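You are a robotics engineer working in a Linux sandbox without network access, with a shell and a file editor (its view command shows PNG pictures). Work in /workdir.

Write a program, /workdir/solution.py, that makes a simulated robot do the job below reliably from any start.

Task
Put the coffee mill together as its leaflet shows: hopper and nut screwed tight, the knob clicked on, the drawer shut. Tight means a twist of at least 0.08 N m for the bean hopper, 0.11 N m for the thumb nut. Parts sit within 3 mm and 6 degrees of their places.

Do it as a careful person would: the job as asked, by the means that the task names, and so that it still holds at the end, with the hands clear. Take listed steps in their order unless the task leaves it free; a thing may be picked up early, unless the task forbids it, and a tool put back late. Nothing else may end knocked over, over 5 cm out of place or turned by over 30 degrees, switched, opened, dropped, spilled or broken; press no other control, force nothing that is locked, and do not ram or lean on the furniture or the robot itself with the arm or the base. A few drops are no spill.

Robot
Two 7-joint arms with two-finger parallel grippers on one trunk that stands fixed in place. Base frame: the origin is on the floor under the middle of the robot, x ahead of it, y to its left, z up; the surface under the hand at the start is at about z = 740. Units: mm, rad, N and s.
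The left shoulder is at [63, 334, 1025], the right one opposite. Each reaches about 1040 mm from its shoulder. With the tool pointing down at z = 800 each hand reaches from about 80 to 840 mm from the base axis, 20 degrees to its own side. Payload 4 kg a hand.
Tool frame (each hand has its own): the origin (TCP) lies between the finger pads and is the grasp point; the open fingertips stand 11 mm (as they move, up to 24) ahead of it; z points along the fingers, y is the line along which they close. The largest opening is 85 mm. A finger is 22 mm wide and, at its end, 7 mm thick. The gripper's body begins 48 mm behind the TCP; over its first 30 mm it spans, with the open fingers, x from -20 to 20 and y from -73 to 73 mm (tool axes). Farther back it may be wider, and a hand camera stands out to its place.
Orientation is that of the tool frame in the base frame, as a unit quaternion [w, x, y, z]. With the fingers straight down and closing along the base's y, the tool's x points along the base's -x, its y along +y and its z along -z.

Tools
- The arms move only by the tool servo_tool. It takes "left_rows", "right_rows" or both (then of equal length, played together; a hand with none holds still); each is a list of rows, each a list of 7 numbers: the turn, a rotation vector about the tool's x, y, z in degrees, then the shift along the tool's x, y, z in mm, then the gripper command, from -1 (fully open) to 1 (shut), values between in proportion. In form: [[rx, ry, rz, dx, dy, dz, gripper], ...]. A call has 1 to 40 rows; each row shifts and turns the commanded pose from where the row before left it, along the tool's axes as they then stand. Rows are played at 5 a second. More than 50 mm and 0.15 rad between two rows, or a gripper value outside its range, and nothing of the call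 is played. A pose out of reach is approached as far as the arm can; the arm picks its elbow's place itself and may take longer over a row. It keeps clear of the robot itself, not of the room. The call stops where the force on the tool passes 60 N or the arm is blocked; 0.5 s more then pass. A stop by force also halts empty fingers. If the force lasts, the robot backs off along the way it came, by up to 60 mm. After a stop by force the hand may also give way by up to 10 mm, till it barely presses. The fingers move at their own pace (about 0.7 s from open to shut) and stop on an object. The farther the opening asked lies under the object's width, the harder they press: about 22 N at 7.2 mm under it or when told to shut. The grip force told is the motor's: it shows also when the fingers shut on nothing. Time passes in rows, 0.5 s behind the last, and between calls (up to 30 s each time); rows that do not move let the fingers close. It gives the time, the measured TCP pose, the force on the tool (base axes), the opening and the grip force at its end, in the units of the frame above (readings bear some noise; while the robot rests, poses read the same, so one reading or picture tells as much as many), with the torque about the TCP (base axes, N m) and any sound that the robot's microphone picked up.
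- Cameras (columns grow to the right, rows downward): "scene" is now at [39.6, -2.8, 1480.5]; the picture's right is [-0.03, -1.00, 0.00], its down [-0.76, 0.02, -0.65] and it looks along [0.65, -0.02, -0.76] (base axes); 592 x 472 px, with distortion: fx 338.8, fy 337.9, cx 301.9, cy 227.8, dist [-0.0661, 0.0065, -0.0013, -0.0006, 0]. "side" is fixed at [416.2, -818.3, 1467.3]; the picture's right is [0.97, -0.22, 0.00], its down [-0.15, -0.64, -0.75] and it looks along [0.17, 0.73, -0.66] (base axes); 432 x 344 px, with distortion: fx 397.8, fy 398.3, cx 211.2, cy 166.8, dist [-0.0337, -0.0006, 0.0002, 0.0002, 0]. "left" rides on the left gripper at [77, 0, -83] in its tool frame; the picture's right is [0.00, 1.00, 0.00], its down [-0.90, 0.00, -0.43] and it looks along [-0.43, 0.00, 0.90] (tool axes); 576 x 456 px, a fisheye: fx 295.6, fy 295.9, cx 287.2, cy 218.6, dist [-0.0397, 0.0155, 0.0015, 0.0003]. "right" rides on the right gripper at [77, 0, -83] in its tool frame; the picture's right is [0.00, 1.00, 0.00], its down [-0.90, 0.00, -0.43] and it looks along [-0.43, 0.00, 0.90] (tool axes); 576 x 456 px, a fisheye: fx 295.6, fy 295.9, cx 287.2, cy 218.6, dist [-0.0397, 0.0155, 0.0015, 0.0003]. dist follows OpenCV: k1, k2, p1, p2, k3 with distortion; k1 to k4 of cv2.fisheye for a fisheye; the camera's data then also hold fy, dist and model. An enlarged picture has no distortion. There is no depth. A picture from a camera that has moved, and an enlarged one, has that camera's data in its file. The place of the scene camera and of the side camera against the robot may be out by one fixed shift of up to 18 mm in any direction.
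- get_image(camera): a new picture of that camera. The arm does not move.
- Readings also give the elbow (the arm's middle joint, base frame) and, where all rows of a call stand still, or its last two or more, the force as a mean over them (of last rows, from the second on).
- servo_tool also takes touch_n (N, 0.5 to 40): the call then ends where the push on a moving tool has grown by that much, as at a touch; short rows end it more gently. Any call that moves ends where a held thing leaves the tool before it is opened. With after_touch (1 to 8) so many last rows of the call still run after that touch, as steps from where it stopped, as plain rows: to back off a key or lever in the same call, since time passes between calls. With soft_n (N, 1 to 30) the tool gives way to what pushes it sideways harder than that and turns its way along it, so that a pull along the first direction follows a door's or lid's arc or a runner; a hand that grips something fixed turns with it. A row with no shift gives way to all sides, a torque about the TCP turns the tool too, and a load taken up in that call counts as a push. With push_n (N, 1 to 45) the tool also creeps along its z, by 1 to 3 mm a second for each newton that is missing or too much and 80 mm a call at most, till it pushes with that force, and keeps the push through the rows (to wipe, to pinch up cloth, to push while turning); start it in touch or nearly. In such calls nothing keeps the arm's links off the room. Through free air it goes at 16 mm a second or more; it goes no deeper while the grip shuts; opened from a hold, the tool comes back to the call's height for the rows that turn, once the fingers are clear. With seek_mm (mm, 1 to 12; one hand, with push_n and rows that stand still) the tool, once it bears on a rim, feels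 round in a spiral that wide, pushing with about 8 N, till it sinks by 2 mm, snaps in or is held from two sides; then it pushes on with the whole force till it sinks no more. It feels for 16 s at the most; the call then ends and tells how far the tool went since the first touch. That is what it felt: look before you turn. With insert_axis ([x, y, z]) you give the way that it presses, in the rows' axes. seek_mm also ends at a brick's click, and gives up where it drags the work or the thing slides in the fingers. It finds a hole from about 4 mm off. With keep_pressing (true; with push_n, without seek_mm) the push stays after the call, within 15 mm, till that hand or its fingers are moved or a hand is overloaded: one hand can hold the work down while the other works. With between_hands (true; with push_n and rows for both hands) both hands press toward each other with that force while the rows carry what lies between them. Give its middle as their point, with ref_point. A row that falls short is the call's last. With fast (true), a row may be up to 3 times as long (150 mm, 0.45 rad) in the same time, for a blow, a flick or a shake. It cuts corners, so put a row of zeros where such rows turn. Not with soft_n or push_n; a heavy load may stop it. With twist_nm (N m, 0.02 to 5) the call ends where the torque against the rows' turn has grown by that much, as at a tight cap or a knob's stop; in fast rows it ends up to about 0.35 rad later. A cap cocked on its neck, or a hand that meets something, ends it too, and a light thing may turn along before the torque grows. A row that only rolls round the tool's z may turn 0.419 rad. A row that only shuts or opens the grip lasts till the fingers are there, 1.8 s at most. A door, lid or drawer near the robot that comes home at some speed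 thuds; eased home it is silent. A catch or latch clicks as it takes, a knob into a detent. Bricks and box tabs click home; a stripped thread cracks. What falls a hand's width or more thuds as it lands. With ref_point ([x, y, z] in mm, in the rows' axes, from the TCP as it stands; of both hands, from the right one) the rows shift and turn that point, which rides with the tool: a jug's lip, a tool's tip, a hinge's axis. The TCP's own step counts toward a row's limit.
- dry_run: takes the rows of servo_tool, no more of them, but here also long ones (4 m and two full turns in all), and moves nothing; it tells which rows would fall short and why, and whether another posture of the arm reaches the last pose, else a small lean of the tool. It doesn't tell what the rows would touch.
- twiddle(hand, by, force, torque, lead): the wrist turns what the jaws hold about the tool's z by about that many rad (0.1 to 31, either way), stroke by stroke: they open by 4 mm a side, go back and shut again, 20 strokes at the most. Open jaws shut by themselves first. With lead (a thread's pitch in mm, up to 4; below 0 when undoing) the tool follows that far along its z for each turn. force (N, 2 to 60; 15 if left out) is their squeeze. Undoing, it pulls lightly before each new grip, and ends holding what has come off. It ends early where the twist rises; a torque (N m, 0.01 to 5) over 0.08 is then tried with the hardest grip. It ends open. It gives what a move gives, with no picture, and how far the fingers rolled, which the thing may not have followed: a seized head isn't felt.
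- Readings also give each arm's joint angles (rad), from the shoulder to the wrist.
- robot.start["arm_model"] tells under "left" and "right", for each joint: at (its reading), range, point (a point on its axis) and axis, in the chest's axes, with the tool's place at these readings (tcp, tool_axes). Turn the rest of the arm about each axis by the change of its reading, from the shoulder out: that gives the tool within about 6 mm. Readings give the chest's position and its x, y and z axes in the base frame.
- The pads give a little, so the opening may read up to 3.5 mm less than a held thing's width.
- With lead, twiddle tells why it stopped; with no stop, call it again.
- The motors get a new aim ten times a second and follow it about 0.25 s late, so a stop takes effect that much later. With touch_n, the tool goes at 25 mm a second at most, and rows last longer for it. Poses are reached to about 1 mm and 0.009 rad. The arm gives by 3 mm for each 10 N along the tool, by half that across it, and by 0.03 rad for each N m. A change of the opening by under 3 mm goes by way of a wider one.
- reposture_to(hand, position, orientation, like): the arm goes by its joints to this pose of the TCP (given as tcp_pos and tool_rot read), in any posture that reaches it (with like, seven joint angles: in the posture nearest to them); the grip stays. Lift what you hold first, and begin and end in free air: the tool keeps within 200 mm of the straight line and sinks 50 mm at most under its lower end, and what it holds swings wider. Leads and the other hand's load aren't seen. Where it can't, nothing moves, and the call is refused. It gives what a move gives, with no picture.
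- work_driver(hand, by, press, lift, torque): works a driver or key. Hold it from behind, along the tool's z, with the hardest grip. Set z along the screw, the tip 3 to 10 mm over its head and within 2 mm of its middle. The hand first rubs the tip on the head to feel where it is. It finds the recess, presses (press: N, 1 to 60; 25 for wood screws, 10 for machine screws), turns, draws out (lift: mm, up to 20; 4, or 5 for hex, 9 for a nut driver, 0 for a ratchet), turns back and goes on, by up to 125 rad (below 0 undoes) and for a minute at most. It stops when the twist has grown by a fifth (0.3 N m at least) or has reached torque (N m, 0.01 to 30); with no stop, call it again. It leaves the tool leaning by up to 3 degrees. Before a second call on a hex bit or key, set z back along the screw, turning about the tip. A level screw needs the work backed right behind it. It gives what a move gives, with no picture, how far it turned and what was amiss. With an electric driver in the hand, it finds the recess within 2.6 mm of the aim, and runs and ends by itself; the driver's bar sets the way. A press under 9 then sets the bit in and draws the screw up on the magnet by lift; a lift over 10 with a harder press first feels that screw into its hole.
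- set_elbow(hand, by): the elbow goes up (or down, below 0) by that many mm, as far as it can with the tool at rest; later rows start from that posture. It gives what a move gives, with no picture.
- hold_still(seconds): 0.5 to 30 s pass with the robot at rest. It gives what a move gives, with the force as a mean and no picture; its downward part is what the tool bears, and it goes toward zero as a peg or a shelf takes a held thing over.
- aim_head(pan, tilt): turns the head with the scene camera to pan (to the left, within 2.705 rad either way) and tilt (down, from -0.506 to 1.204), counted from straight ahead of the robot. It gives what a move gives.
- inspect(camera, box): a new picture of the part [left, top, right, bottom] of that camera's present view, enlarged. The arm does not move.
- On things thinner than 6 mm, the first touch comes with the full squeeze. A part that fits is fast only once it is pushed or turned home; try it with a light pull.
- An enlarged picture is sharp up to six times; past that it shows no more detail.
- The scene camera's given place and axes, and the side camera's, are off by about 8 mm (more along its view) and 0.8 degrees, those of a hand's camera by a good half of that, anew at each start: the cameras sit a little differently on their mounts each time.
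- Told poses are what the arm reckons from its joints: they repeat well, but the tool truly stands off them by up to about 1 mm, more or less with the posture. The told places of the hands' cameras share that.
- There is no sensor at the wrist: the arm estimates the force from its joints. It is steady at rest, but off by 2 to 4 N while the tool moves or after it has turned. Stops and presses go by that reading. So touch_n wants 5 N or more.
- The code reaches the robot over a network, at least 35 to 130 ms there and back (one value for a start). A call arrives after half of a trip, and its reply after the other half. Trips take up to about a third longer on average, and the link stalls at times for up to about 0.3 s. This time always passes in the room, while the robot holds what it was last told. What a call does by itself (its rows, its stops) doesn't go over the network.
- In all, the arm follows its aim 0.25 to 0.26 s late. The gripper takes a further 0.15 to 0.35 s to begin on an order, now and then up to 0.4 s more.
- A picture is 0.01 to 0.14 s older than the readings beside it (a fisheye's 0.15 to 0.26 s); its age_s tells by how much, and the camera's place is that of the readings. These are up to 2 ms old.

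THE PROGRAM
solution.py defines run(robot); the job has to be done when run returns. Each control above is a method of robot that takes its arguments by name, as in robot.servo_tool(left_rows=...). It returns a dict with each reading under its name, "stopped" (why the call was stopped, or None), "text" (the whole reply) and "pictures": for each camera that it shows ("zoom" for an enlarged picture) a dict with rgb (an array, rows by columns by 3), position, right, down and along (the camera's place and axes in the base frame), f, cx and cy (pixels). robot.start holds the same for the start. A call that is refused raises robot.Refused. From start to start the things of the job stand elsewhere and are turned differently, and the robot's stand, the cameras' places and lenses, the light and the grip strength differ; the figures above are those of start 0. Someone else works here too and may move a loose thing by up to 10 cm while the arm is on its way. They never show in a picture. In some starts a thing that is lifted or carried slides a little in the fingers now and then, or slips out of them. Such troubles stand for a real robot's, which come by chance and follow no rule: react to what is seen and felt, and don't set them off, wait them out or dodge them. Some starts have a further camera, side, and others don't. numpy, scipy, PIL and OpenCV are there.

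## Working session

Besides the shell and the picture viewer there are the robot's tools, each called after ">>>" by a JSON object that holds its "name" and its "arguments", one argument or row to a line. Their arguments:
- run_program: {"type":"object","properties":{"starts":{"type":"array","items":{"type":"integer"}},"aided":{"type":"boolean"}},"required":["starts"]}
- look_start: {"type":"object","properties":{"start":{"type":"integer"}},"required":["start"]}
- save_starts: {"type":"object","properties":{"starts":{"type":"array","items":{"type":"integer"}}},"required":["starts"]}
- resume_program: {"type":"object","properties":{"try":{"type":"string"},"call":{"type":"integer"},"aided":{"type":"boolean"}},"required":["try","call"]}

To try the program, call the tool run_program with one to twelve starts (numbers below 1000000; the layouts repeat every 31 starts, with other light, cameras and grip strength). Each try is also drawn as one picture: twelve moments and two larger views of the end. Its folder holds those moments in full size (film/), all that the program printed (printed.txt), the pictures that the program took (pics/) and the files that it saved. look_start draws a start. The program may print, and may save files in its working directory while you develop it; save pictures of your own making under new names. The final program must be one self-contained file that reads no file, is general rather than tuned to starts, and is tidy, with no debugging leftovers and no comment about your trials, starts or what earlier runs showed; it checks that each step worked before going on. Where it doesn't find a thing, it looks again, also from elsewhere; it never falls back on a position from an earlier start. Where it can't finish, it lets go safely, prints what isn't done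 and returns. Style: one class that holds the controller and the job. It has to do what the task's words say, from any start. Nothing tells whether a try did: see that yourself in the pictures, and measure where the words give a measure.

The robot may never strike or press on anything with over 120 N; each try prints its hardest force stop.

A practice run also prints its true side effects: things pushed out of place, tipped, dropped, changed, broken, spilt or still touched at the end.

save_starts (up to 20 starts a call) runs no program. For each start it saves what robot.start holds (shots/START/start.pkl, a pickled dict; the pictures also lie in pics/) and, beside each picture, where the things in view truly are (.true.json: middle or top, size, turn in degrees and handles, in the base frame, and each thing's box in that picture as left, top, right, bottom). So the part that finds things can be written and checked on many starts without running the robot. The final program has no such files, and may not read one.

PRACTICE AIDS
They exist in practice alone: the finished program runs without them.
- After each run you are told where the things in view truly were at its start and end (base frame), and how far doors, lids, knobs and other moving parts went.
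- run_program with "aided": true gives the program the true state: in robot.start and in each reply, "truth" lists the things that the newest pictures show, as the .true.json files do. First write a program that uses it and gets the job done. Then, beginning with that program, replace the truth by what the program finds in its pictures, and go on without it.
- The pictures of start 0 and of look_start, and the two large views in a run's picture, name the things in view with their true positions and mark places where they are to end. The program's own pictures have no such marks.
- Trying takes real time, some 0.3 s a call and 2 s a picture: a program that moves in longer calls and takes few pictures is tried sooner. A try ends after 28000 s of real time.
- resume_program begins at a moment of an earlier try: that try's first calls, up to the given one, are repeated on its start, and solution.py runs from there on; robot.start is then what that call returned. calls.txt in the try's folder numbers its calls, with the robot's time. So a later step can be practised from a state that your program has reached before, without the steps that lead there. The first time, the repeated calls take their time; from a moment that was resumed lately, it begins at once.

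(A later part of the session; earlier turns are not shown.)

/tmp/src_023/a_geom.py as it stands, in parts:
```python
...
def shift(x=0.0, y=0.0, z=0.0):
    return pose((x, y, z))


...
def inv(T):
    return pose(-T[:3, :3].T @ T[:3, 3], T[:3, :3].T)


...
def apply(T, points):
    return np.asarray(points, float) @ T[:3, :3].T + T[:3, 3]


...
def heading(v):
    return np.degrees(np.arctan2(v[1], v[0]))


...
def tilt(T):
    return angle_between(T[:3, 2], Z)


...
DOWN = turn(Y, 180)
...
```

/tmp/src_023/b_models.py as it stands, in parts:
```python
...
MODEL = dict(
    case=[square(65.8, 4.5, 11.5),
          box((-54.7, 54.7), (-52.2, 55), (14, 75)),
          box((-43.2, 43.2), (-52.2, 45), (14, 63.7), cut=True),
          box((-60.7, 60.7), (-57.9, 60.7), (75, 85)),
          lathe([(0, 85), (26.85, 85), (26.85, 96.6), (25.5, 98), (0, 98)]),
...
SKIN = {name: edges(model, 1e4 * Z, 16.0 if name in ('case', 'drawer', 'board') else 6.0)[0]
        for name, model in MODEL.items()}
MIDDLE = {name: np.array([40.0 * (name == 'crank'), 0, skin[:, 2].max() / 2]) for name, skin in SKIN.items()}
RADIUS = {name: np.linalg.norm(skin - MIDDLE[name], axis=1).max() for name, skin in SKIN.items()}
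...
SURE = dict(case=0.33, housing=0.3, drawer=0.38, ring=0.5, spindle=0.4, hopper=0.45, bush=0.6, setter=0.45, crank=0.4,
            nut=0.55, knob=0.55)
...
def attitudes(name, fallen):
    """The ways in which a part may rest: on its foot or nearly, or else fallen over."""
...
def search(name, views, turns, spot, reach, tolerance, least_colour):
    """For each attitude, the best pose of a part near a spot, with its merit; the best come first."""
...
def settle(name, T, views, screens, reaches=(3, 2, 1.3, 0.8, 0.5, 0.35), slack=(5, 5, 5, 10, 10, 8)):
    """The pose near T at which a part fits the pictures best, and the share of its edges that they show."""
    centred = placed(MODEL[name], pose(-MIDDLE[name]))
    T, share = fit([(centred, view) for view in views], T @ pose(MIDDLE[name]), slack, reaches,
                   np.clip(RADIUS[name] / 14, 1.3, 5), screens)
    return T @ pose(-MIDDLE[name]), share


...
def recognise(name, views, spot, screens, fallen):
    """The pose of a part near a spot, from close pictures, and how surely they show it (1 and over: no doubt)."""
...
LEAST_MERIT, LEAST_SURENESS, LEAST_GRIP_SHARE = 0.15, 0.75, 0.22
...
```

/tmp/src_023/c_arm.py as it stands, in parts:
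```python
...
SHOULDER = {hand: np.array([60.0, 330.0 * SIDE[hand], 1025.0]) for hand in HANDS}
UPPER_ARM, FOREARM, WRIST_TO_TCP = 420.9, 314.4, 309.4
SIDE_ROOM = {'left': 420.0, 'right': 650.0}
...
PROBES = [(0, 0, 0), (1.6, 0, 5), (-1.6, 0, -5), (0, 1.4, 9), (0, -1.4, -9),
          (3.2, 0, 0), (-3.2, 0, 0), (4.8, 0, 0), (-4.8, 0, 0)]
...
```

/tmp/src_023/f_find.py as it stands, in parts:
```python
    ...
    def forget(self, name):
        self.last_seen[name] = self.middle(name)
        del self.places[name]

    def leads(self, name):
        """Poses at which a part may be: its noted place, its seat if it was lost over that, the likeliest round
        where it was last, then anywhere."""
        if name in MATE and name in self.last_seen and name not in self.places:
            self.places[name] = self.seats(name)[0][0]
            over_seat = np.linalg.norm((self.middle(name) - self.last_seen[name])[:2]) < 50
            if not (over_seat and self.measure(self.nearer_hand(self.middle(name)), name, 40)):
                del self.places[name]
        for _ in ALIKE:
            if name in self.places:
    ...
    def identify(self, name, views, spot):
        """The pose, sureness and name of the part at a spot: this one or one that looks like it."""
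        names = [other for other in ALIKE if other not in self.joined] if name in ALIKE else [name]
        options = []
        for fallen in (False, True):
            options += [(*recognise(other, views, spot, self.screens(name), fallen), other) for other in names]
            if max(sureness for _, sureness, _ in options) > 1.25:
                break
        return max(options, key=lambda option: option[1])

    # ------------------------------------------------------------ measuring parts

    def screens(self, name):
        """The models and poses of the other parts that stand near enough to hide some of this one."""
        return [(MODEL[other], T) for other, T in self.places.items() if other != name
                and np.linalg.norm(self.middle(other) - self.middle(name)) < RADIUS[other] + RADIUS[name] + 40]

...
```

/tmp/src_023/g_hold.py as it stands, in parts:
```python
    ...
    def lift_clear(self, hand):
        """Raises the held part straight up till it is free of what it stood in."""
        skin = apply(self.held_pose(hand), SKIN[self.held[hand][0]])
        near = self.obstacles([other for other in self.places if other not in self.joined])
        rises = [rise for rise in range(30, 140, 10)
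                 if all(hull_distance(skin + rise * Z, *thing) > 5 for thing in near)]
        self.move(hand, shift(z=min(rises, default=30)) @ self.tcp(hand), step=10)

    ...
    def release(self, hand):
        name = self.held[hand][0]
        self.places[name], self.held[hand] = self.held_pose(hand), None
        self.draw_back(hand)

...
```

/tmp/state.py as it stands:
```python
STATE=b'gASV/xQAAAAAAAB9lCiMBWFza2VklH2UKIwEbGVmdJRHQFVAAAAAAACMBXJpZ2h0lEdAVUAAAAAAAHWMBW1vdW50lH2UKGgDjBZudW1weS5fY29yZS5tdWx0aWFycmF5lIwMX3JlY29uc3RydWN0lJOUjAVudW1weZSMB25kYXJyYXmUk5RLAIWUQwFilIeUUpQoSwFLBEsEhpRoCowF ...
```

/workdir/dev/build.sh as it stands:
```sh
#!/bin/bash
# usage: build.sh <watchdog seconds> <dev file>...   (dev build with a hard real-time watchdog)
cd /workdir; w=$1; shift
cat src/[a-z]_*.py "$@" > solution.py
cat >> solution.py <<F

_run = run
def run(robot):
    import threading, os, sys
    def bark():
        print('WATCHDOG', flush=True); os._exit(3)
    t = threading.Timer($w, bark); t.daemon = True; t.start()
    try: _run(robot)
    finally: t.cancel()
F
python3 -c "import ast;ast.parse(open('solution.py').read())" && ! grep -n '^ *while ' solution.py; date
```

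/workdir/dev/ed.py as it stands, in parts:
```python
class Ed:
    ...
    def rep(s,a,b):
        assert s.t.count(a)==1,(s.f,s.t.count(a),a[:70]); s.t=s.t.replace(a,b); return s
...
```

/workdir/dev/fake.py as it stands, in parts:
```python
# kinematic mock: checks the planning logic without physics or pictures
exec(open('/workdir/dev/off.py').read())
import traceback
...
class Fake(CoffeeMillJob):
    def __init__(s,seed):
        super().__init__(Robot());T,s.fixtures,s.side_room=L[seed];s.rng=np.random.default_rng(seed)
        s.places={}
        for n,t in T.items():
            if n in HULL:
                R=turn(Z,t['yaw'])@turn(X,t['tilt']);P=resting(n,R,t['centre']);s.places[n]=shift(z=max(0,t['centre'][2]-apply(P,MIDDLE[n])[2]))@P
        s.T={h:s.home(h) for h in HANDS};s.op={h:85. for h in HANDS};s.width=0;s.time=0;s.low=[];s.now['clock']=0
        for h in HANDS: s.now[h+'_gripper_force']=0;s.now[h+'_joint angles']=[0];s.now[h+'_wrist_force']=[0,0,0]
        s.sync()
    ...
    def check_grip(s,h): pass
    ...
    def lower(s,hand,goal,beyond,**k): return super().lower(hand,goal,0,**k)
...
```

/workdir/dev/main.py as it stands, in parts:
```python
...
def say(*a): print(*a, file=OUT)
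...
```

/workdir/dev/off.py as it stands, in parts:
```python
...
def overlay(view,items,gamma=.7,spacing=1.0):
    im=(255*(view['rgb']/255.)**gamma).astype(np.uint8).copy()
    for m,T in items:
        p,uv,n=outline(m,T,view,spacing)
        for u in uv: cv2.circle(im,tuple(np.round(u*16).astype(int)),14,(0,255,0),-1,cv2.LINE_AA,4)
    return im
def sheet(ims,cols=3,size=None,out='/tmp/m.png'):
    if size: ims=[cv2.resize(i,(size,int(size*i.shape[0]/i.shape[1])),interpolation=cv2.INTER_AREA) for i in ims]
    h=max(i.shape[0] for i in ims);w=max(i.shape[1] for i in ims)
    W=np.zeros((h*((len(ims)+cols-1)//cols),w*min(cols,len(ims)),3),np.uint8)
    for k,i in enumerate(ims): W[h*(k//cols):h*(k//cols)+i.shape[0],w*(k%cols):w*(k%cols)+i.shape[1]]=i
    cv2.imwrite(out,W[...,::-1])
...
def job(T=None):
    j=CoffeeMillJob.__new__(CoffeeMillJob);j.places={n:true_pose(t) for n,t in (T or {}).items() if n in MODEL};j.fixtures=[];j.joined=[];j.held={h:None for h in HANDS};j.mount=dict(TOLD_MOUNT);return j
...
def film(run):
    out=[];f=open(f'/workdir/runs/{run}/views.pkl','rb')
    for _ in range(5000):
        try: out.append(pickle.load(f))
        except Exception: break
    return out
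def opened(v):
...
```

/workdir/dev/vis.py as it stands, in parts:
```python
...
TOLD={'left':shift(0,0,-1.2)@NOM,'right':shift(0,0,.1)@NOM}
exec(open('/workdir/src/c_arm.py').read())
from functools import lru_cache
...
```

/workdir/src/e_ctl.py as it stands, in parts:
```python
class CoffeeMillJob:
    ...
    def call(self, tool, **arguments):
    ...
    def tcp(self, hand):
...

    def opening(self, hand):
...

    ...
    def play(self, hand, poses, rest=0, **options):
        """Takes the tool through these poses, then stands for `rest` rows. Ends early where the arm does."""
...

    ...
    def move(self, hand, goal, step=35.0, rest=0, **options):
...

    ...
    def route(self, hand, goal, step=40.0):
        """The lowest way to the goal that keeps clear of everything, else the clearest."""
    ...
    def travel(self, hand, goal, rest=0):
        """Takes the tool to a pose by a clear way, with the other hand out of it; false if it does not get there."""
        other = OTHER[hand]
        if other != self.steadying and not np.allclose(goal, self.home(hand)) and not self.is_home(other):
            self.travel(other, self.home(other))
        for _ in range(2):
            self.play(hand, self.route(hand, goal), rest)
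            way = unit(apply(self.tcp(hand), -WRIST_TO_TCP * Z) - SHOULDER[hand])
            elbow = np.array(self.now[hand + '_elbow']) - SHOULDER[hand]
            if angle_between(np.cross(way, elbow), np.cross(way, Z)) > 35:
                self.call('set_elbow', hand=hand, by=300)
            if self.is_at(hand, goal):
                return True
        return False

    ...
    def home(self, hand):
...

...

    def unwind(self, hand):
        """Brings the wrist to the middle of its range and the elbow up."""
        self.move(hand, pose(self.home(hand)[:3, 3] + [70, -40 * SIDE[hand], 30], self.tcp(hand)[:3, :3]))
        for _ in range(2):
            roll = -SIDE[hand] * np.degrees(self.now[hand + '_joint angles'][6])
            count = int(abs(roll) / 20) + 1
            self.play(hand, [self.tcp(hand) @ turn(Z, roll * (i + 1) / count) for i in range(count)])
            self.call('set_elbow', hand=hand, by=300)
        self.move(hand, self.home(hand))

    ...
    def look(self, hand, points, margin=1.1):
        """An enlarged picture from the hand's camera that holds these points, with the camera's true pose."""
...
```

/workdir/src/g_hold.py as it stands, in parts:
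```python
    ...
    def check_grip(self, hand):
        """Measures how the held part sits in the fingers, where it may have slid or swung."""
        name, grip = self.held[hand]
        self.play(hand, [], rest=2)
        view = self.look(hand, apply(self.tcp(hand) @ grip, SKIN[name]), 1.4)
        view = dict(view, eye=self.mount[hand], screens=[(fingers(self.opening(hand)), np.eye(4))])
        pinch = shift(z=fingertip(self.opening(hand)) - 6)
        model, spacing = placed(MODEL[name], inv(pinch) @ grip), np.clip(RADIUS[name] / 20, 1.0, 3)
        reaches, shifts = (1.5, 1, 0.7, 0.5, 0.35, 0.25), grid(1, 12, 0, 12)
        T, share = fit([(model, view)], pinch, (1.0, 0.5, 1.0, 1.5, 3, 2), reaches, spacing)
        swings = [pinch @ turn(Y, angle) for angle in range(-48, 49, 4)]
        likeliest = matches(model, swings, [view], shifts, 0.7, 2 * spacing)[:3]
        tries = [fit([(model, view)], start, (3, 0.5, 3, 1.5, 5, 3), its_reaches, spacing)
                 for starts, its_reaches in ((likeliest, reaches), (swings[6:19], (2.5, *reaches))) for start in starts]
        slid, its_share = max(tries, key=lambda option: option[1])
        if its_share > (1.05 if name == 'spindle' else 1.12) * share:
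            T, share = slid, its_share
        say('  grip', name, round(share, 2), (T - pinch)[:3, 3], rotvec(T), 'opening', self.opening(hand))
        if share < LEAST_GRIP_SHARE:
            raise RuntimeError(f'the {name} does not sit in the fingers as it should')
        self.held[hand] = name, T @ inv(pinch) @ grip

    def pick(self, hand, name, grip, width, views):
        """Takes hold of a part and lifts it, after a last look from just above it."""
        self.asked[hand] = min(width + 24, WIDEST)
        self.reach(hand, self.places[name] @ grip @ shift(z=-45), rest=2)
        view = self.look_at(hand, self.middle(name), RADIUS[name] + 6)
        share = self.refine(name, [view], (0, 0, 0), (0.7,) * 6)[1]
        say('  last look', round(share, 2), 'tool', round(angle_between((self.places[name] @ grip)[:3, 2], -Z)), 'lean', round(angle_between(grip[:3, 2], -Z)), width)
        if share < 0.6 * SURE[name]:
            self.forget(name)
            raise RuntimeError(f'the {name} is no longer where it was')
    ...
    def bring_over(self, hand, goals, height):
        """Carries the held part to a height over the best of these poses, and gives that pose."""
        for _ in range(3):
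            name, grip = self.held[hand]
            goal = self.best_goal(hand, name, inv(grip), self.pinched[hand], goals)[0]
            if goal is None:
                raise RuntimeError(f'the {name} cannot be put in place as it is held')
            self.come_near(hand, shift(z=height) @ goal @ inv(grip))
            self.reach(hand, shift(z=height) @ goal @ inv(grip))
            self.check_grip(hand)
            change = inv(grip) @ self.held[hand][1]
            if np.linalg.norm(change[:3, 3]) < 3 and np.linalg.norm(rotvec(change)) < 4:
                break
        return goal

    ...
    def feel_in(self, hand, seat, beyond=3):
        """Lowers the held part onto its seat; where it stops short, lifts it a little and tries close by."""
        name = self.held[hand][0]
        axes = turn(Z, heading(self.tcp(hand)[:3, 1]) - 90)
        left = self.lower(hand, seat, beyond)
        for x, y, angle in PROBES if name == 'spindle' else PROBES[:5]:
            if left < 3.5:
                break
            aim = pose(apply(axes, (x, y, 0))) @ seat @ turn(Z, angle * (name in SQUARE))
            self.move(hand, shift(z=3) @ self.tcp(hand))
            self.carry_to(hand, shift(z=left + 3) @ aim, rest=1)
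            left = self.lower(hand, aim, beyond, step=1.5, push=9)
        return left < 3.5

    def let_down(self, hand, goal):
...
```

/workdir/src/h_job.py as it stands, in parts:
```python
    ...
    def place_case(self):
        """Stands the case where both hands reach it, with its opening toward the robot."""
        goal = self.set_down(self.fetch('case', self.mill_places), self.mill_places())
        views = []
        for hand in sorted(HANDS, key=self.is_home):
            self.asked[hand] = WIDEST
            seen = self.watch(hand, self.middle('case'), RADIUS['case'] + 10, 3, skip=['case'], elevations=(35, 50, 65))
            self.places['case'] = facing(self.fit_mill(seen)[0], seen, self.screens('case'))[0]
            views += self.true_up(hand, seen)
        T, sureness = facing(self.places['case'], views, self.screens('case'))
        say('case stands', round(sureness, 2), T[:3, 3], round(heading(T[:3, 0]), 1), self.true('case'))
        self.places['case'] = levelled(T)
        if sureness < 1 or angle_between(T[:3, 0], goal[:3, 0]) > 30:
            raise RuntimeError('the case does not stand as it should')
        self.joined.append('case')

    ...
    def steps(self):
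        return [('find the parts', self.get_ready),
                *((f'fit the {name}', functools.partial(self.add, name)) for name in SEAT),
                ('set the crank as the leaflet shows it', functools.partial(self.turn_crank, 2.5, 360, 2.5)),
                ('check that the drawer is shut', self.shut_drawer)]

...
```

```bash
cd /workdir; for s in 9 33 3 7 8 10 15 18 19 40; do echo "== $s: $(grep -A30 'DONE 11' runs/023_start$s/out.txt | grep 'crank off' | sed 's/  crank off by//' | tr '\n' ';')"; done; echo; sed -n 74,135p runs/023_start15/out.txt | cut -c1-150; echo; sed -n 28,50p runs/023_start3/out.txt | cut -c1-150; sed -n 36,50p runs/023_start18/out.txt | cut -c1-150; sed -n 144,165p runs/023_start40/out.txt | cut -c1-150; grep -c "out of reach" runs/023_*/out.txt
```

```text
== 9:  -36.2 <388 -152 925 y-54 t1>; -1.0 <365 -159 925 y-88 t0>;
== 33:  -128.6 <454 6 925 y41 t1>; -0.6 <425 -60 925 y-88 t0>;
== 3:  -134.0 <429 92 925 y45 t1>; -0.5 <402 22 925 y-87 t0>;
== 7:  -131.5 <452 29 925 y44 t1>; -0.8 <425 -39 925 y-87 t0>;
== 8:  -36.4 <420 124 925 y-27 t1>; -1.0 <402 107 925 y-62 t0>;
== 10:  -128.3 <432 -74 925 y41 t0>; -0.5 <403 -140 925 y-88 t0>;
== 15:  -38.6 <447 70 925 y-49 t1>; 0.1 <423 61 925 y-87 t0>;
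== 18:  -128.9 <425 89 925 y48 t1>; -1.6 <404 20 925 y-79 t0>;
== 19:  -128.8 <374 81 925 y72 t1>; -0.8 <384 9 925 y-55 t0>;
== 40:  -41.9 <393 -148 925 y-45 t1>; -1.4 <367 -159 925 y-85 t1>;

  grip spindle 0.46 [ 0.8 -0.   0. ] [-0.7 -6.5 -0.9] opening 6.9
  grip spindle 0.51 [ 3.3 -0.2 -5.1] [ 0.6  4.  -0.9] opening 6.9
  grip spindle 0.5 [ 0. -0.  0.] [-0.   0.1 -0.1] opening 6.9
  mill stands 2.79 [ 1.3  0.6 -0. ] 0.0
  lowered [-0.6 -0.1  5. ] [-0.6  0.1  1.6]
  lowered [ 0.5 -0.2  5. ] [-1.   0.6  0.4]
  lowered [ 0.5 -0.4  5.1] [-0.8 -1.   1.6]
  lowered [ 1.6 -1.2  4.9] [ 0.3 -0.5  0.1]
  lowered [ 0.2 -0.2  5.2] [ 1.2 -0.5  0.9]
  lowered [ 0.9 -1.4  5.1] [-0.1 -0.1  2.1]
  lowered [-0.   0.3  5. ] [ 0.1 -0.2 -1.1]
  lowered [ 1.4 -1.1  4.7] [-0.3  0.   0.4]
  lowered [ 0.5 -0.8  5.4] [ 0.4 -0.7  1.4]
  lowered [ 0.4 -0.8  4.6] [0.5 0.5 0.8]
mill left 2.37 [419.8  99.  740.3] -89.6 <421 100 789 y-89 t0>
  measure ring left 0.72 [-0.6 -0.8 85.3] -14.6 0.3 <420 100 837 y1 t0>
  grip spindle 0.47 [-0.3  0.   0.3] [ 0.1 -1.5 -0.2] opening 6.9
  lowered [ 0.7 -0.5  4.1] [-0.3 -0.4  0.7]
  lowered [ 1.1 -1.5  4. ] [-0.6  1.4  0.5]
  lowered [0.4 0.1 4.1] [0.8 0.8 0.1]
  lowered [ 1.6 -2.7  3.6] [0.1 0.8 0. ]
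  lowered [0.3 0.4 4.2] [0.8 0.7 0.3]
  lowered [ 0.6 -1.4  3.8] [0.5 1.2 1.4]
  lowered [ 0.9 -0.7  4. ] [0.3 0.2 2.3]
  lowered [ 0.9 -0.9  3.5] [0.8 0.6 2.2]
  lowered [ 0.2 -0.1  4.1] [1.4 0.4 0.5]
  lowered [ 0.2 -1.   3.7] [0.3 0.  0.4]
mill left 2.24 [420.   99.1 740.3] -89.6 <421 100 789 y-89 t0>
  measure ring left 0.68 [ 0.1 -1.2 85.5] -14.6 0.4 <420 100 837 y2 t0>
  grip spindle 0.5 [-0.1  0.  -0.4] [ 0.1 -2.6 -0.3] opening 6.9
  grip spindle 0.49 [ 0.   0.  -0.1] [-0.1 -0.   0. ] opening 6.9
  lowered [ 0.1 -0.1  4.4] [1.8 0.7 0.1]
  lowered [ 0.8 -0.9  4.1] [0.6 0.4 0.1]
  lowered [ 0.2 -0.1  4.5] [-0.4  1.4  0.5]
  lowered [ 1.1 -1.6  4.1] [1.6 0.9 0.6]
  lowered [ 1.1 -0.1  4.2] [0.9 0.3 1.1]
  lowered [ 0.5 -1.3  3.9] [1.1 0.5 0.7]
  lowered [ 1.  -0.5  4.3] [1.4 0.6 0.5]
  lowered [ 0.8 -0.9  4.2] [ 0.4 -0.8  0.6]
  lowered [0.6 0.2 4.4] [-0.3  0.3 -0.4]
  lowered [ 0.1 -0.6  4.2] [0.4 0.8 1. ]
!! fit the spindle the spindle does not go on 665
  lowered [0.6 0.6 4.6] [-0.6  0.2  1.3]
  lowered [0.7 0.6 4.7] [ 1.4  1.1 -0.2]
locate spindle right spindle 1.33 [ 358.3 -115.1  799.4] 42 0 <358 -115 800 y-138 t0>
plan spindle right direct 696
mill right 1.56 [421.3  99.8 739.8] -89.6 <421 100 789 y-89 t0>
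  measure ring right 0.72 [-0.1 -1.  85.3] -14.5 0.4 <420 100 837 y1 t0>
  last look 0.59 tool 0 lean 0 7.0
  shut 6.9 7.0 21.2 [-1.   0.5  0.1] [1.9 1.  0.5]
  grip spindle 0.51 [-0.1 -0.1  0.1] [ 0.3  0.1 -0.6] opening 6.9
  grip spindle 0.48 [ 0.1 -0.  -0.1] [ 0.  -0.4 -0.4] opening 6.9
  mill stands 2.43 [-0.   0.8  0. ] 0.2
  lowered [0.6 1.2 0.1] [-1.7  0.8  3.5]
  measure spindle right 0.52 [-0.5  0.4 78.6] 45.3 0.1 <421 100 879 y-136 t0>
== DONE 5 fit the spindle call 435 clock 757.8 real 1267
locate hopper left hopper 1.11 [799.9 250.6 779.8] 54 12 <800 252 779 y54 t11>
plan hopper left direct 781
mill left 2.07 [419.3  99.3 739.7] -89.4 <421 100 789 y-89 t0>
  last look 0.72 tool 7 lean 15 30.0
  shut 28.7 30.0 22.4 [-0.6 -0.4  0. ] [-0.1  0.1  0. ]
  grip hopper 0.53 [-0.1 -0.1 -0. ] [0.  0.5 0.2] opening 28.7

locate drawer left drawer 1.01 [764.6 183.7 765.2] 95 179 <764 183 774 y-85 t0>
plan drawer left staged 209
  last look 0.48 tool 15 lean 165 19.2
!! fit the drawer the fingers met something beside the drawer 223
locate drawer left drawer 1.14 [763.9 183.4 772.8] -85 0 <764 183 774 y-85 t0>
plan drawer left direct 246
mill left 1.57 [398.6  61.5 740.6] -90.3 <400 62 789 y-90 t0>
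  last look 0.64 tool 0 lean 0 8.0
  shut 8.0 8.0 32.7 [-0.2  0.2 -0. ] [0.4 1.5 0.5]
  grip drawer 0.47 [ 0.2 -0.2  0.2] [0.2 0.4 0.1] opening 8.0
  grip drawer 0.4 [-0.1 -0.1  0.1] [-0.1 -0.   0. ] opening 8.0
  drawer in 0.5013297757571248 [-0.1 -0.6 -0.5]
mill left 1.17 [398.7  60.8 740.4] -90.1 <400 62 789 y-90 t0>
  drawer out 30.5 0.41 <349 62 780 y-90 t0>
mill left 1.53 [399.9  61.9 739.8] -90.5 <400 62 789 y-90 t0>
  drawer out -0.1 0.45 <380 61 780 y-90 t0>
== DONE 3 fit the drawer call 177 clock 323.4 real 562
locate ring left ring 1.47 [576.4 223.1 760.6] 0 0 <577 223 760 y63 t0>
plan ring left direct 337
mill left 1.54 [398.5  61.5 740.5] -90.4 <400 62 789 y-90 t0>
  last look 0.79 tool 0 lean 0 39.8
  shut 40.0 39.8 32.6 [ 0.4 -0.4 -0.6] [ 0.3 -0.5  0.9]
  grip ring 0.81 [ 0.6  0.  -0.1] [ 0.1  0.4 -0. ] opening 40.0
!! fit the drawer the drawer cannot be put in place as it is held 237
  lowered [ 0.4 -0.3 -0.8] [-0.4  0.   0. ]
locate drawer left drawer 1.14 [450.5 359.6 764.7] -85 0 <450 360 766 y-85 t0>
plan drawer left direct 270
mill left 1.86 [394.6  57.  740.4] -83.3 <395 58 789 y-83 t0>
  last look 0.58 tool 0 lean 0 8.0
  shut 8.1 8.0 20.1 [ 0.1 -0.8  0.6] [-0.4 -1.4 -0.2]
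  grip drawer 0.43 [ 0.1 -0.1  0.4] [-0.2  0.1 -0.3] opening 8.1
  grip drawer 0.46 [-0.4 -0.1  6.5] [-0.3  1.7  0.4] opening 8.1
  grip drawer 0.42 [ 0.2  0.  -0.1] [-0.1 -0.1 -0.1] opening 8.1
  drawer in 0.48186996925407916 [-1.8  3.8 -0.1]
mill left 1.66 [394.8  56.9 740.4] -83.3 <395 58 789 y-83 t0>
  drawer out 30.5 0.58 <344 51 780 y-82 t0>
mill left 1.41 [397.2  58.6 739.7] -83.7 <397 59 789 y-83 t0>
  drawer out -0.4 0.52 <378 55 780 y-83 t0>
locate crank right crank 1.19 [ 466.  -172.4  750.7] 95 90 <466 -172 752 y95 t90>
plan crank right staged 990
  last look 0.51 tool 1 lean 90 8.2
!! fit the crank the fingers met something beside the crank 1002
locate crank right crank 1.27 [ 466.1 -172.4  751.1] 95 89 <466 -172 752 y95 t90>
plan crank right staged 1018
  last look 0.56 tool 16 lean 90 8.2
  shut 7.7 8.2 29.3 [-0.3  0.3  0.3] [ 2.3 -1.2  0.7]
  grip crank 0.32 [-0.3  0.1  0.1] [ 0.  -0.8  0.5] opening 7.7
  grip crank 0.32 [-0.  0.  0.] [0.2 0.5 0. ] opening 7.7
  lowered [0.8 0.4 0.6] [0.8 1.4 3.5]
locate crank right crank 1.1 [570.8 -30.  750.9] -144 87 <571 -28 752 y-144 t90>
plan crank right staged 1061
  last look 0.46 tool 42 lean 45 8.2
  shut 7.9 8.2 29.2 [-0.   0.2  0.3] [-0.8  0.1 -0.9]
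  grip crank 0.45 [ 1.  -0.1  1.3] [-0.1 -5.8  1. ] opening 7.9
  grip crank 0.47 [-0.  -0.1  0.2] [ 0.2  1.5 -0.3] opening 7.9
  lowered [ 0.2  0.8 -0.7] [1.7 2.7 1.2]
locate crank left crank 1.55 [481.   61.2 754.5] 35 1 <480 61 753 y35 t0>
plan crank left direct 1110
mill left 1.83 [ 363.6 -120.7  740.1] -89.8 <363 -119 789 y-90 t0>
  measure spindle left 0.78 [-1.6 -0.1 80.2] 44.9 0.3 <364 -118 879 y-45 t0>
runs/023_start10/out.txt:0
runs/023_start13/out.txt:88
runs/023_start15/out.txt:0
runs/023_start18/out.txt:0
runs/023_start19/out.txt:0
runs/023_start3/out.txt:0
runs/023_start33/out.txt:0
runs/023_start40/out.txt:0
runs/023_start7/out.txt:0
runs/023_start8/out.txt:0
runs/023_start9/out.txt:0
```

```bash
cd /workdir; export OMP_NUM_THREADS=1 OPENBLAS_NUM_THREADS=1; cat > /tmp/v.py <<'E'
exec(open('dev/off.py').read())
F=film('023_start13')
ims=[]
for v in F:
    if 245<v['call']<285:
        print(v['call'],v['hand'],v['held'] and v['held'][0],v['opening'],v['tool'][:3,3], round(tilt(v['tool']@DOWN)))
        if v['held'] or v['call']>268:
            o=opened(v); items=[(MODEL['spindle'],v['tool']@v['held'][1])] if v['held'] else []
            im=overlay(o,items,spacing=3); cv2.putText(im,str(v['call']),(5,20),0,.7,(255,255,0),2); ims.append(im)
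sheet(ims[:9],3,500)
E
python3 /tmp/v.py; sed -n 335,352p runs/023_start13/calls.txt | cut -c1-200
```

```text
246 left None 85.3 [470.44  56.99 956.16] 27
248 left None 85.3 [449.98  63.01 962.23] 3
250 left None 85.3 [436.64  61.5  901.25] 4
252 left None 85.3 [417.32  58.95 904.54] 20
254 left None 31.3 [563.22 317.17 904.46] 0
261 left spindle 5.5 [562.48 315.82 890.68] 0
265 left spindle 5.5 [409.78  69.37 989.68] 4
268 left spindle 5.2 [409.02  50.02 995.07] 35
271 left spindle 5.2 [ 408.7    48.98 1010.84] 39
272 left spindle 5.2 [ 408.69   48.98 1010.84] 39
278 left None 85.3 [ 419.66   53.55 1007.68] 26
280 left None 84.7 [ 412.96   60.19 1007.  ] 26
283 left None 84.7 [ 416.46   57.16 1000.41] 23
335 651.4 s servo_tool
336 652.7 s servo_tool
337 653.7 s servo_tool
338 653.8 s inspect
339 658.8 s servo_tool
340 661.2 s set_elbow
341 662.2 s servo_tool
342 662.4 s inspect
343 663.8 s servo_tool
344 665.2 s servo_tool
345 666.6 s servo_tool
346 668.0 s servo_tool
347 671.8 s servo_tool
348 671.9 s inspect
349 673.5 s servo_tool
350 674.3 s servo_tool
351 674.4 s inspect
352 678.9 s servo_tool
```

View /tmp/m.png

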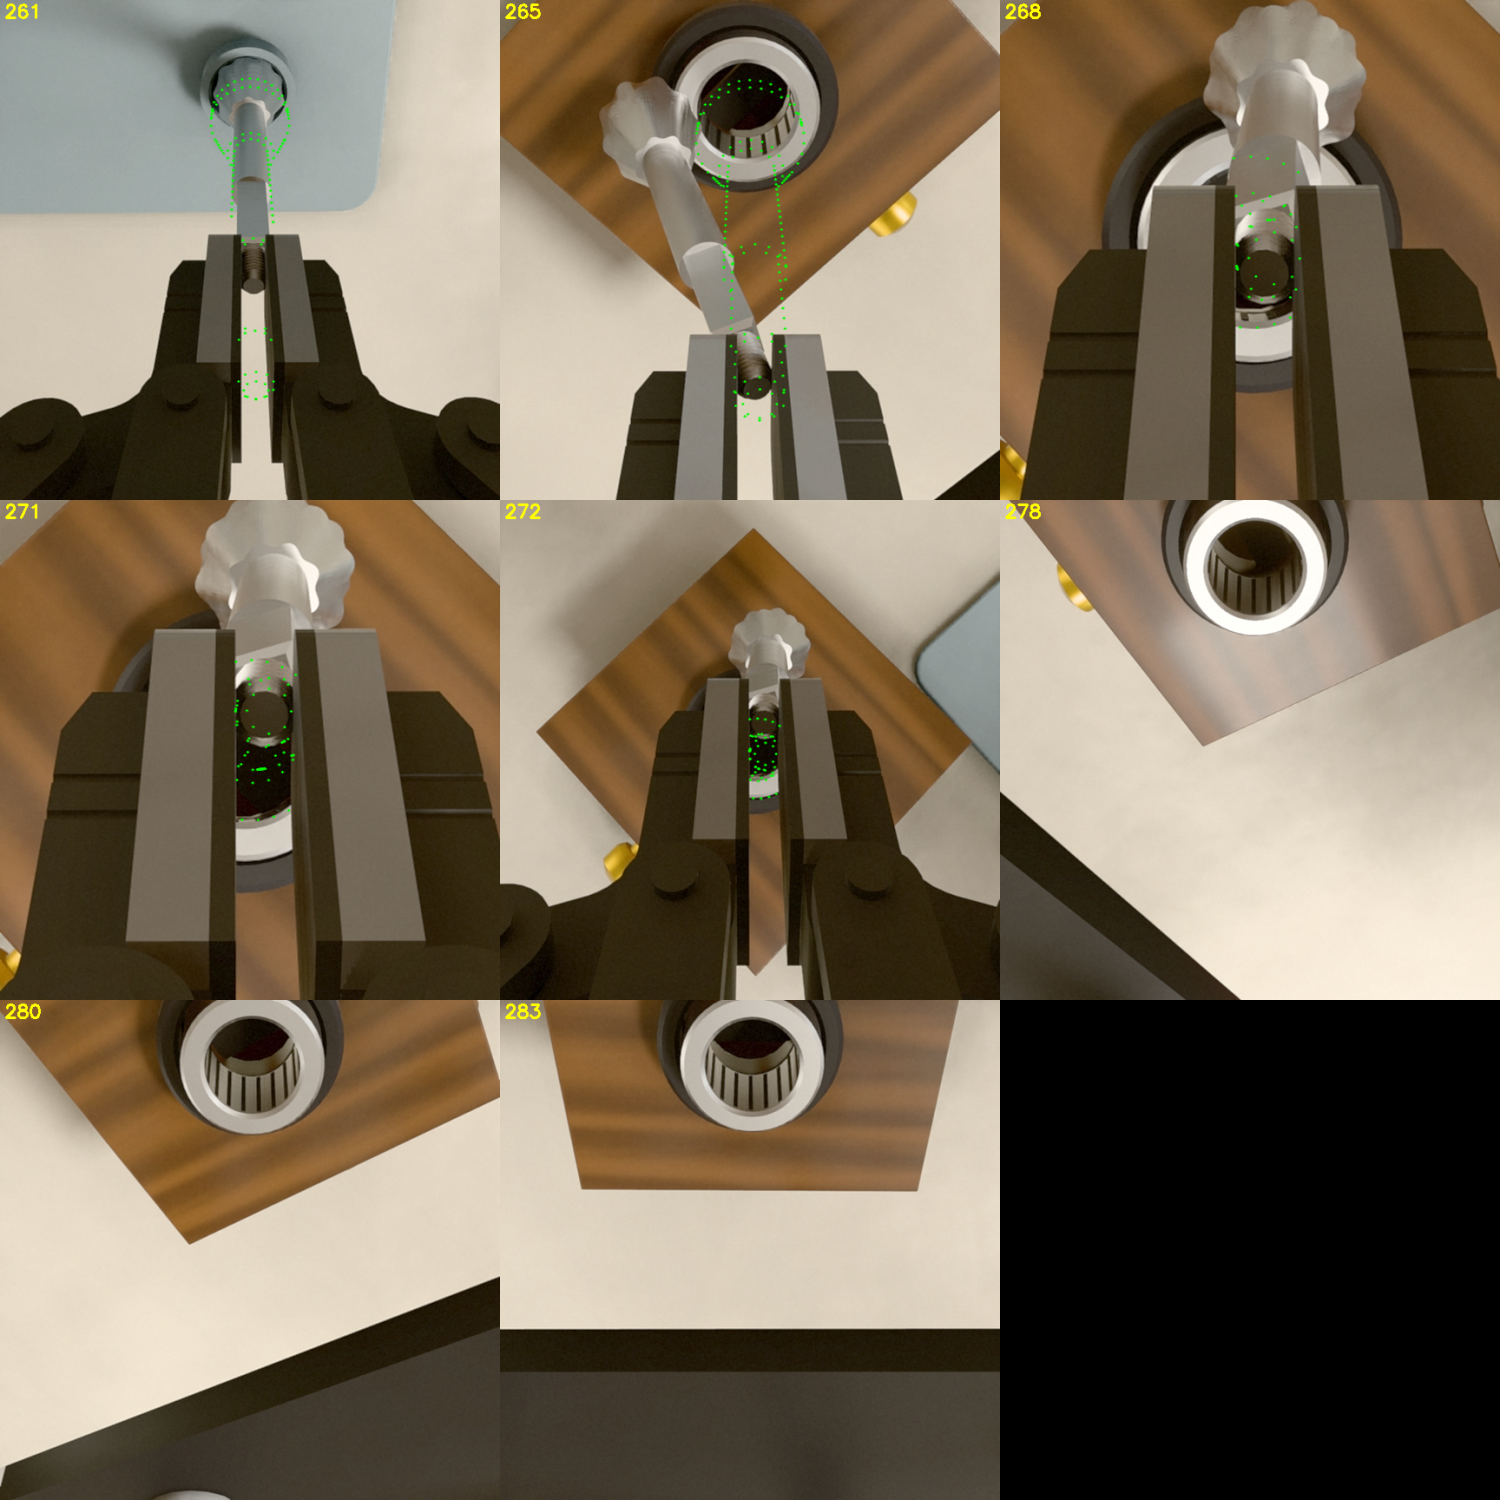

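```bash
cd /workdir; grep -h "twiddle hopper" runs/023_start{3,9,15,19}/out.txt | cut -c1-170 | awk 'NR%4==1'; python3 - <<'E'
import glob,re
for f in sorted(glob.glob('/workdir/runs/02[23]_*/out.txt')):
    p=None
    for l in open(f):
        if l.startswith('  shut'): p=float(l.split()[1])
        if l.startswith('  grip'):
            o=float(l.split()[-1])
            m=re.findall(r'\[(.*?)\]',l); d=[float(x) for x in m[0].split()]; r=[float(x) for x in m[1].split()]
            if o<0.93*p or max(map(abs,d))>3 or max(map(abs,r))>6: print(f.split('/')[3],p,l.strip())
E
cat dev/state.sh
```

```text
  twiddle hopper 2.793 None [ 0.2 -0.2 -1. ] [ 21.9  27.1 -23.4  99.9  13.   55.6  74.6] 554 <400 62 863 y-8 t0> <400 62 789 y-90 t0>
  twiddle hopper 0.035 the twist at the wrist rose to the torque asked for [ 0.1 -0.4 -5.5] [ 42.5  25.1   6.3 101.3  -3.4  53.7 -68.4] 615 <400 62 859 y-27 t0> <400 62 7
  twiddle hopper 0.716 the twist at the wrist rose to the torque asked for [-0.4  0.2 -4.9] [ 15.4  20.1 -24.7 112.2  10.9  49.7  46.1] 606 <364 -119 859 y107 t0> <364 -1
  twiddle hopper 2.793 None [ 0.5 -0.3 -4.9] [ 12.8  27.6 -27.9 101.3  15.2  54.8  63.3] 903 <421 100 859 y-150 t0> <421 100 789 y-89 t0>
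  twiddle hopper 2.793 None [ 0.1 -0.4 -2.7] [ 16.9  28.7 -38.4 102.7  21.2  56.   61.3] 536 <361 41 861 y25 t0> <361 41 789 y-59 t0>
022_start0 7.9 grip drawer 0.42 [-0.1 -0.1  4.6] [-0.4  0.7  0.2] opening 7.9
022_start14 8.1 grip drawer 0.46 [-0.3 -0.1  5.7] [-0.   0.3  0.1] opening 8.1
022_start14 25.1 grip bush 0.72 [1.2 0.1 7.9] [0.  5.5 0.2] opening 16.1
022_start14 25.1 grip bush 0.81 [ 0.3 -0.  -0.2] [ 0.1 -0.6  0. ] opening 16.1
022_start17 7.1 grip spindle 0.49 [ 3.2 -0.1  3.7] [-0.1 -4.2 -0.1] opening 7.1
022_start17 7.1 grip spindle 0.58 [-1.2 -0.  -6. ] [ 0.   3.3 -0.4] opening 7.1
022_start33 7.9 grip drawer 0.47 [-0.6  0.2  7.7] [0.7 0.5 0.1] opening 7.9
022_start47 8.0 grip drawer 0.21 [-1.4 -0.  11.1] [ 0.5  1.1 -1.3] opening 8.4
022_start47 7.2 grip spindle 0.44 [-3.1  0.5  3.7] [ 0.2  4.3 -0.1] opening 7.2
022_start47 7.2 grip spindle 0.46 [-6.5  0.2  5.8] [0.1 8.3 0.1] opening 7.2
022_start47 7.2 grip spindle 0.43 [ 6.3 -0.1 -1.1] [ -0.  -12.2   0.1] opening 7.2
022_start9 7.0 grip spindle 0.46 [1.8 0.1 5.4] [-0.1 -4.3  1.1] opening 7.0
023_start10 54.0 grip case 0.52 [ 0.5 -0.1  0.5] [ 0.3 -7.1  0.6] opening 53.6
023_start13 4.9 grip drawer 0.4 [-1.1  0.1 -0.9] [ 0.  -6.3  0.2] opening 4.9
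023_start13 6.7 grip spindle 0.41 [11.2  0.2 10.6] [ 0.1 -4.2 -0.1] opening 5.5
023_start13 6.7 grip spindle 0.48 [-12.2   0.    4.7] [  0.4 -30.7   1. ] opening 5.5
023_start13 6.7 grip spindle 0.65 [-9.9 -0.1 11.3] [-0.1 -4.1 -0.1] opening 5.2
023_start13 6.7 grip spindle 0.61 [-10.9  -0.    4.8] [ 0.1 -0.8 -0.2] opening 5.2
023_start15 54.1 grip case 0.3 [ 0.2 -0.2  2.7] [-0.1 -8.2  1.6] opening 52.8
023_start15 6.9 grip spindle 0.46 [ 0.8 -0.   0. ] [-0.7 -6.5 -0.9] opening 6.9
023_start15 6.9 grip spindle 0.51 [ 3.3 -0.2 -5.1] [ 0.6  4.  -0.9] opening 6.9
023_start18 53.9 grip case 0.35 [-0.8 -0.   4. ] [ 0.1 -6.7  0. ] opening 52.8
023_start18 53.9 grip case 0.37 [ 0.4 -0.1  1.9] [  0.2 -10.4   0.5] opening 52.8
023_start18 8.1 grip drawer 0.46 [-0.4 -0.1  6.5] [-0.3  1.7  0.4] opening 8.1
023_start18 29.9 grip hopper 0.56 [3.8 0.1 4. ] [-0.1 -4.1 -1.6] opening 29.9
023_start19 54.1 grip case 0.28 [0.7 0.1 4.1] [-0.3 -0.6 -0.5] opening 53.2
023_start19 6.8 grip spindle 0.5 [-4.1 -0.5  4.6] [0.  2.5 1. ] opening 6.8
023_start33 7.9 grip drawer 0.2 [-11.7   0.   -2.5] [ 0.4 36.  -0.1] opening 7.9
023_start8 8.2 grip drawer 0.38 [-0.  -0.   5.4] [0.2 0.  0. ] opening 8.2
#!/bin/bash
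# usage: state.sh runs/NNN_startS label  -> /tmp/state.py (to be listed in build.sh), prints the call number
python3 -c "
import base64,pickle,sys
b=open('/workdir/$1/state_$2.pkl','rb').read();open('/tmp/state.py','w').write('\nSTATE=%r\n'%base64.b64encode(b));print('call',pickle.loads(b)['calls'])"
dev/e5.py:21:    r=j.call('reposture_to',hand=h,position=[520,200,1000],orientation=[float(v) for v in q[[3,0,1,2]]],like=[0.28,0.3,0,1.4,0,1.4,1.3]);rep(h,'repost',G)
```

```bash
cd /workdir; export OMP_NUM_THREADS=1 OPENBLAS_NUM_THREADS=1; cat > /tmp/v.py <<'E'
exec(open('dev/off.py').read())
F=film('023_start3')
V=[v for v in F if 112<v['call']<140]
for v in V: print(v['call'],v['hand'])
views=[opened(v) for v in V[:3]]
P=V[0]['places']; spot=apply(P['drawer'],MIDDLE['drawer']); print(spot,heading(P['drawer'][:3,0]))
j=job(); j.places=P
for fallen in (False,True):
    T,s=recognise('drawer',views,spot,j.screens('drawer'),fallen); print(fallen,s,apply(T,MIDDLE['drawer']),heading(T[:3,0]),tilt(T))
for m,T in search('drawer',views,attitudes('drawer',False),spot,12,np.clip(RADIUS['drawer']/22,1.3,4),0.)[:8]: print(m,apply(T,MIDDLE['drawer']),heading(T[:3,0]))
T,s=settle('drawer',P['drawer'],views,j.screens('drawer'));print(s/SURE['drawer'],apply(T,MIDDLE['drawer']),heading(T[:3,0]))
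sheet([overlay(v,[(MODEL['drawer'],T)],spacing=4) for v in views],3,500)
E
python3 /tmp/v.py
```

```text
114 left
116 left
118 left
120 left
128 left
130 left
133 left
135 left
137 left
139 left
[763.75 184.24 772.97] -85.29999381456807
False 0.9735877632720402 [764.19 183.34 772.14] -85.23976147272312 0.1439748199975548
True 1.0053577868802737 [764.63 183.68 765.22] 94.79209423881588 179.2200838252929
1.0174020687373695 [763.75 184.24 773.9 ] -87.99999999999999
0.8778435799406502 [763.75 184.24 773.9 ] -80.00000000000003
0.7081637825725747 [772.46 179.89 765.9 ] 8.0
0.7045029591682346 [768.11 192.94 773.9 ] -176.00000000000003
0.6637857123276216 [768.11 188.59 765.9 ] -96.00000000000001
0.6345061790624691 [772.46 188.59 773.9 ] 176.0
0.6324233217851831 [772.46 179.89 773.9 ] 0.0
0.6184616042686716 [772.46 175.54 765.9 ] 15.999999999999996
0.9691793771864187 [764.2  183.35 772.17] -85.24002700109102
```

```bash
cd /workdir; python3 - <<'E'
import sys; sys.path.insert(0,'dev')
from ed import Ed
with Ed('c_arm.py') as e:
    e.rep("""UPPER_ARM, FOREARM,""","""USUAL_JOINTS = [0.0, 0.3, 0.0, 1.5, 0.0, 1.3, 0.0]
UPPER_ARM, FOREARM,""")
with Ed('e_ctl.py') as e:
    e.rep("""        for _ in range(2):
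            self.play(hand, self.route(hand, goal), rest)
            way =""","""        for _ in range(3):
            self.play(hand, self.route(hand, goal), rest)
            if self.is_flipped(hand):
                self.unflip(hand)
            way =""")
    e.rep("""    def unwind(self, hand):""","""    def is_flipped(self, hand):
        \"\"\"Whether the wrist has come to bend the other way round, where its joints soon meet their ends.\"\"\"
        twist, bend = self.now[hand + '_joint angles'][4:6]
        return bend < 0 or abs(twist) > 2.6

    def unflip(self, hand):
        \"\"\"Takes the arm back to its usual posture, high over the table.\"\"\"
        aloft = shift(70, 0, 90) @ self.home(hand)
        self.play(hand, self.route(hand, aloft))
        x, y, z, w = Rotation.from_matrix(aloft[:3, :3]).as_quat().tolist()
        say('  unflip', hand, np.degrees(self.now[hand + '_joint angles']), self.tcp(hand)[:3, 3])
        with contextlib.suppress(self.robot.Refused):
            self.call('reposture_to', hand=hand, position=aloft[:3, 3].tolist(), orientation=[w, x, y, z],
                      like=USUAL_JOINTS)
        say('  unflipped', hand, np.degrees(self.now[hand + '_joint angles']), self.tcp(hand)[:3, 3])

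    def unwind(self, hand):""")
with Ed('f_find.py') as e:
    e.rep("""        return max(options, key=lambda option: option[1])

    # ------------------------------------------------------------ measuring parts""","""        doubt = 0.2 if name == 'drawer' else 0.0  # a drawer looks much the same upside down
        return max(options, key=lambda option: option[1] - doubt * (tilt(option[0]) > 50))

    # ------------------------------------------------------------ measuring parts""")
with Ed('g_hold.py') as e:
    e.rep("""        self.play(hand, [], rest=2)
        view = self.look(hand, apply(self.tcp(hand) @ grip, SKIN[name]), 1.4)
""","""        self.play(hand, [], rest=2)
        if name == 'spindle' and self.opening(hand) < min(6.2, self.pinched[hand] - 0.7):
            self.held[hand], self.pinched[hand] = (name, grip @ shift(z=-18)), self.opening(hand)
            raise RuntimeError('the spindle has slid and hangs by its thread')
        view = self.look(hand, apply(self.tcp(hand) @ grip, SKIN[name]), 1.4)
""")
    e.rep("""        slid, its_share = max(tries, key=lambda option: option[1])
""","""        heights = [apply(self.tcp(hand) @ P @ inv(pinch) @ grip, MIDDLE[name])[2] for P, _ in [(T, share), *tries]]
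        sunk = [option for option, height in zip(tries, heights[1:]) if height < heights[0] + 2.5]
        slid, its_share = max(sunk, key=lambda option: option[1], default=(T, share))
""")
    e.rep("""        del self.places[name]
        self.lift_clear(hand)
        self.check_grip(hand)
""","""        del self.places[name]
        self.lift_clear(hand)
        try:
            self.check_grip(hand)
        except RuntimeError:
            if self.held[hand]:
                self.move(hand, goal, step=2.5, rest=1, touch_n=6)
                self.release(hand)
                self.places[name] = T
            raise
""")
    e.rep('''"""Takes hold of a part and lifts it, after a last look from just above it."""''','''"""Takes hold of a part and lifts it, after a last look from just above it; puts it back if it hangs badly."""''')
    e.rep("""        left = self.lower(hand, seat, beyond)
        for x, y, angle in PROBES if name == 'spindle' else PROBES[:5]:
            if left < 3.5:
                break
""","""        probes, enough = (PROBES, 12) if name == 'spindle' else (PROBES[:5], 3.5)
        left = self.lower(hand, seat, beyond)
        for x, y, angle in probes:
            if left < enough:
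                break
""")
    e.rep("        return left < 3.5\n","        return left < enough\n")
with Ed('h_job.py') as e:
    e.rep("if sureness < 1 or angle_between","if sureness < LEAST_SURENESS or angle_between")
    e.rep("self.turn_crank, 2.5, 360, 2.5","self.turn_crank, 0, 360, 2.5")
E
sed -i "s/s.now\[h+'_joint angles'\]=\[0\]/s.now[h+'_joint angles']=[0.1]*7/" dev/fake.py
grep -h "lowered" runs/02[23]_*/out.txt | wc -l
python3 - <<'E'
import glob,re
for f in sorted(glob.glob('/workdir/runs/02[0123]_*/out.txt')):
    on=False;o=[]
    for l in open(f):
        if l.startswith('plan'): on='spindle' in l
        if on and l.startswith('  lowered'): o.append(float(re.findall(r'\[(.*?)\]',l)[0].split()[2]))
    print(f.split('/')[3],o[:14])
E
dev/state.sh runs/023_start13 4
cat >> /tmp/state.py <<'E'
UNTIL=5
import base64 as _b
_S=pickle.loads(_b.b64decode(STATE)); _S['places']['spindle']=shift(416,274,740); STATE=_b.b64encode(pickle.dumps(_S))
E
dev/build.sh 1500 dev/main.py /tmp/state.py
```

```text
296
020_start10 [2.2]
020_start14 []
020_start17 [1.0]
020_start3 [0.6]
020_start5 [1.2]
020_start7 [0.3]
020_start8 [1.0]
020_start9 [-0.6]
021_start5 []
022_start0 [0.6]
022_start14 [1.9]
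022_start17 [2.5]
022_start32 [-1.2]
022_start33 [-0.1]
022_start35 [-0.8]
022_start37 [1.4]
022_start42 [-0.1]
022_start43 [0.1]
022_start47 [22.3, 22.4, -3.0]
022_start9 [23.8, 24.2, 22.9, -2.4, -1.0]
023_start10 [-1.2]
023_start13 [-0.3, -0.3]
023_start15 [5.0, 5.0, 5.1, 4.9, 5.2, 5.1, 5.0, 4.7, 5.4, 4.6, 4.1, 4.0, 4.1, 3.6]
023_start18 [-0.8]
023_start19 [-3.0]
023_start3 [-0.9]
023_start33 [0.2]
023_start40 [-1.1]
023_start7 [0.1]
023_start8 [-0.0]
023_start9 [-2.1]
call 237
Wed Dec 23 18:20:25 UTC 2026
```

>>> {"name": "resume_program", "arguments": {
  "try": "023_start13",
  "call": 352,
  "aided": true
}}

```text
start 13: the program ran to its end; ended at 777 s after 44 calls; force stops 0; side effects: none; picture: runs/024_start13/film.png
truly, at the start (base frame, mm): mill case middle [496.0, 134.0, 789.0], turned -89.0 degrees; grounds drawer middle [808.0, 378.0, 771.0], turned 100.0 degrees; burr ring middle [770.0, 183.0, 752.0], turned 113.0 degrees; burr spindle middle [563.0, 317.0, 808.0], turned -89.0 degrees; bearing bush middle [622.0, 150.0, 752.0], turned 151.0 degrees; grind setter middle [622.0, -121.0, 761.0], turned -94.0 degrees; crank middle [697.0, -21.0, 768.0], turned -81.0 degrees; bean hopper middle [591.0, 488.0, 781.0], turned -50.0 degrees; thumb nut middle [704.0, -197.0, 757.0], turned 125.0 degrees; crank knob middle [512.0, -91.0, 768.0], turned -58.0 degrees; parts board middle [642.0, 388.0, 751.0], turned -89.0 degrees; parts board middle [633.0, -102.0, 751.0], turned -94.0 degrees
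truly, at the end (base frame, mm): mill case middle [418.0, 60.0, 789.0], turned -91.0 degrees; grounds drawer middle [398.0, 60.0, 780.0], turned -91.0 degrees; burr ring middle [417.0, 60.0, 837.0], turned 97.0 degrees; burr spindle middle [418.0, 60.0, 879.0], turned -45.0 degrees; bearing bush middle [628.0, 152.0, 752.0], turned 151.0 degrees; grind setter middle [622.0, -121.0, 761.0], turned -94.0 degrees; crank middle [697.0, -21.0, 768.0], turned -81.0 degrees; bean hopper middle [591.0, 488.0, 781.0], turned -50.0 degrees; thumb nut middle [704.0, -197.0, 757.0], turned 125.0 degrees; crank knob middle [512.0, -91.0, 768.0], turned -58.0 degrees; parts board middle [633.0, -102.0, 751.0], turned -94.0 degrees
```

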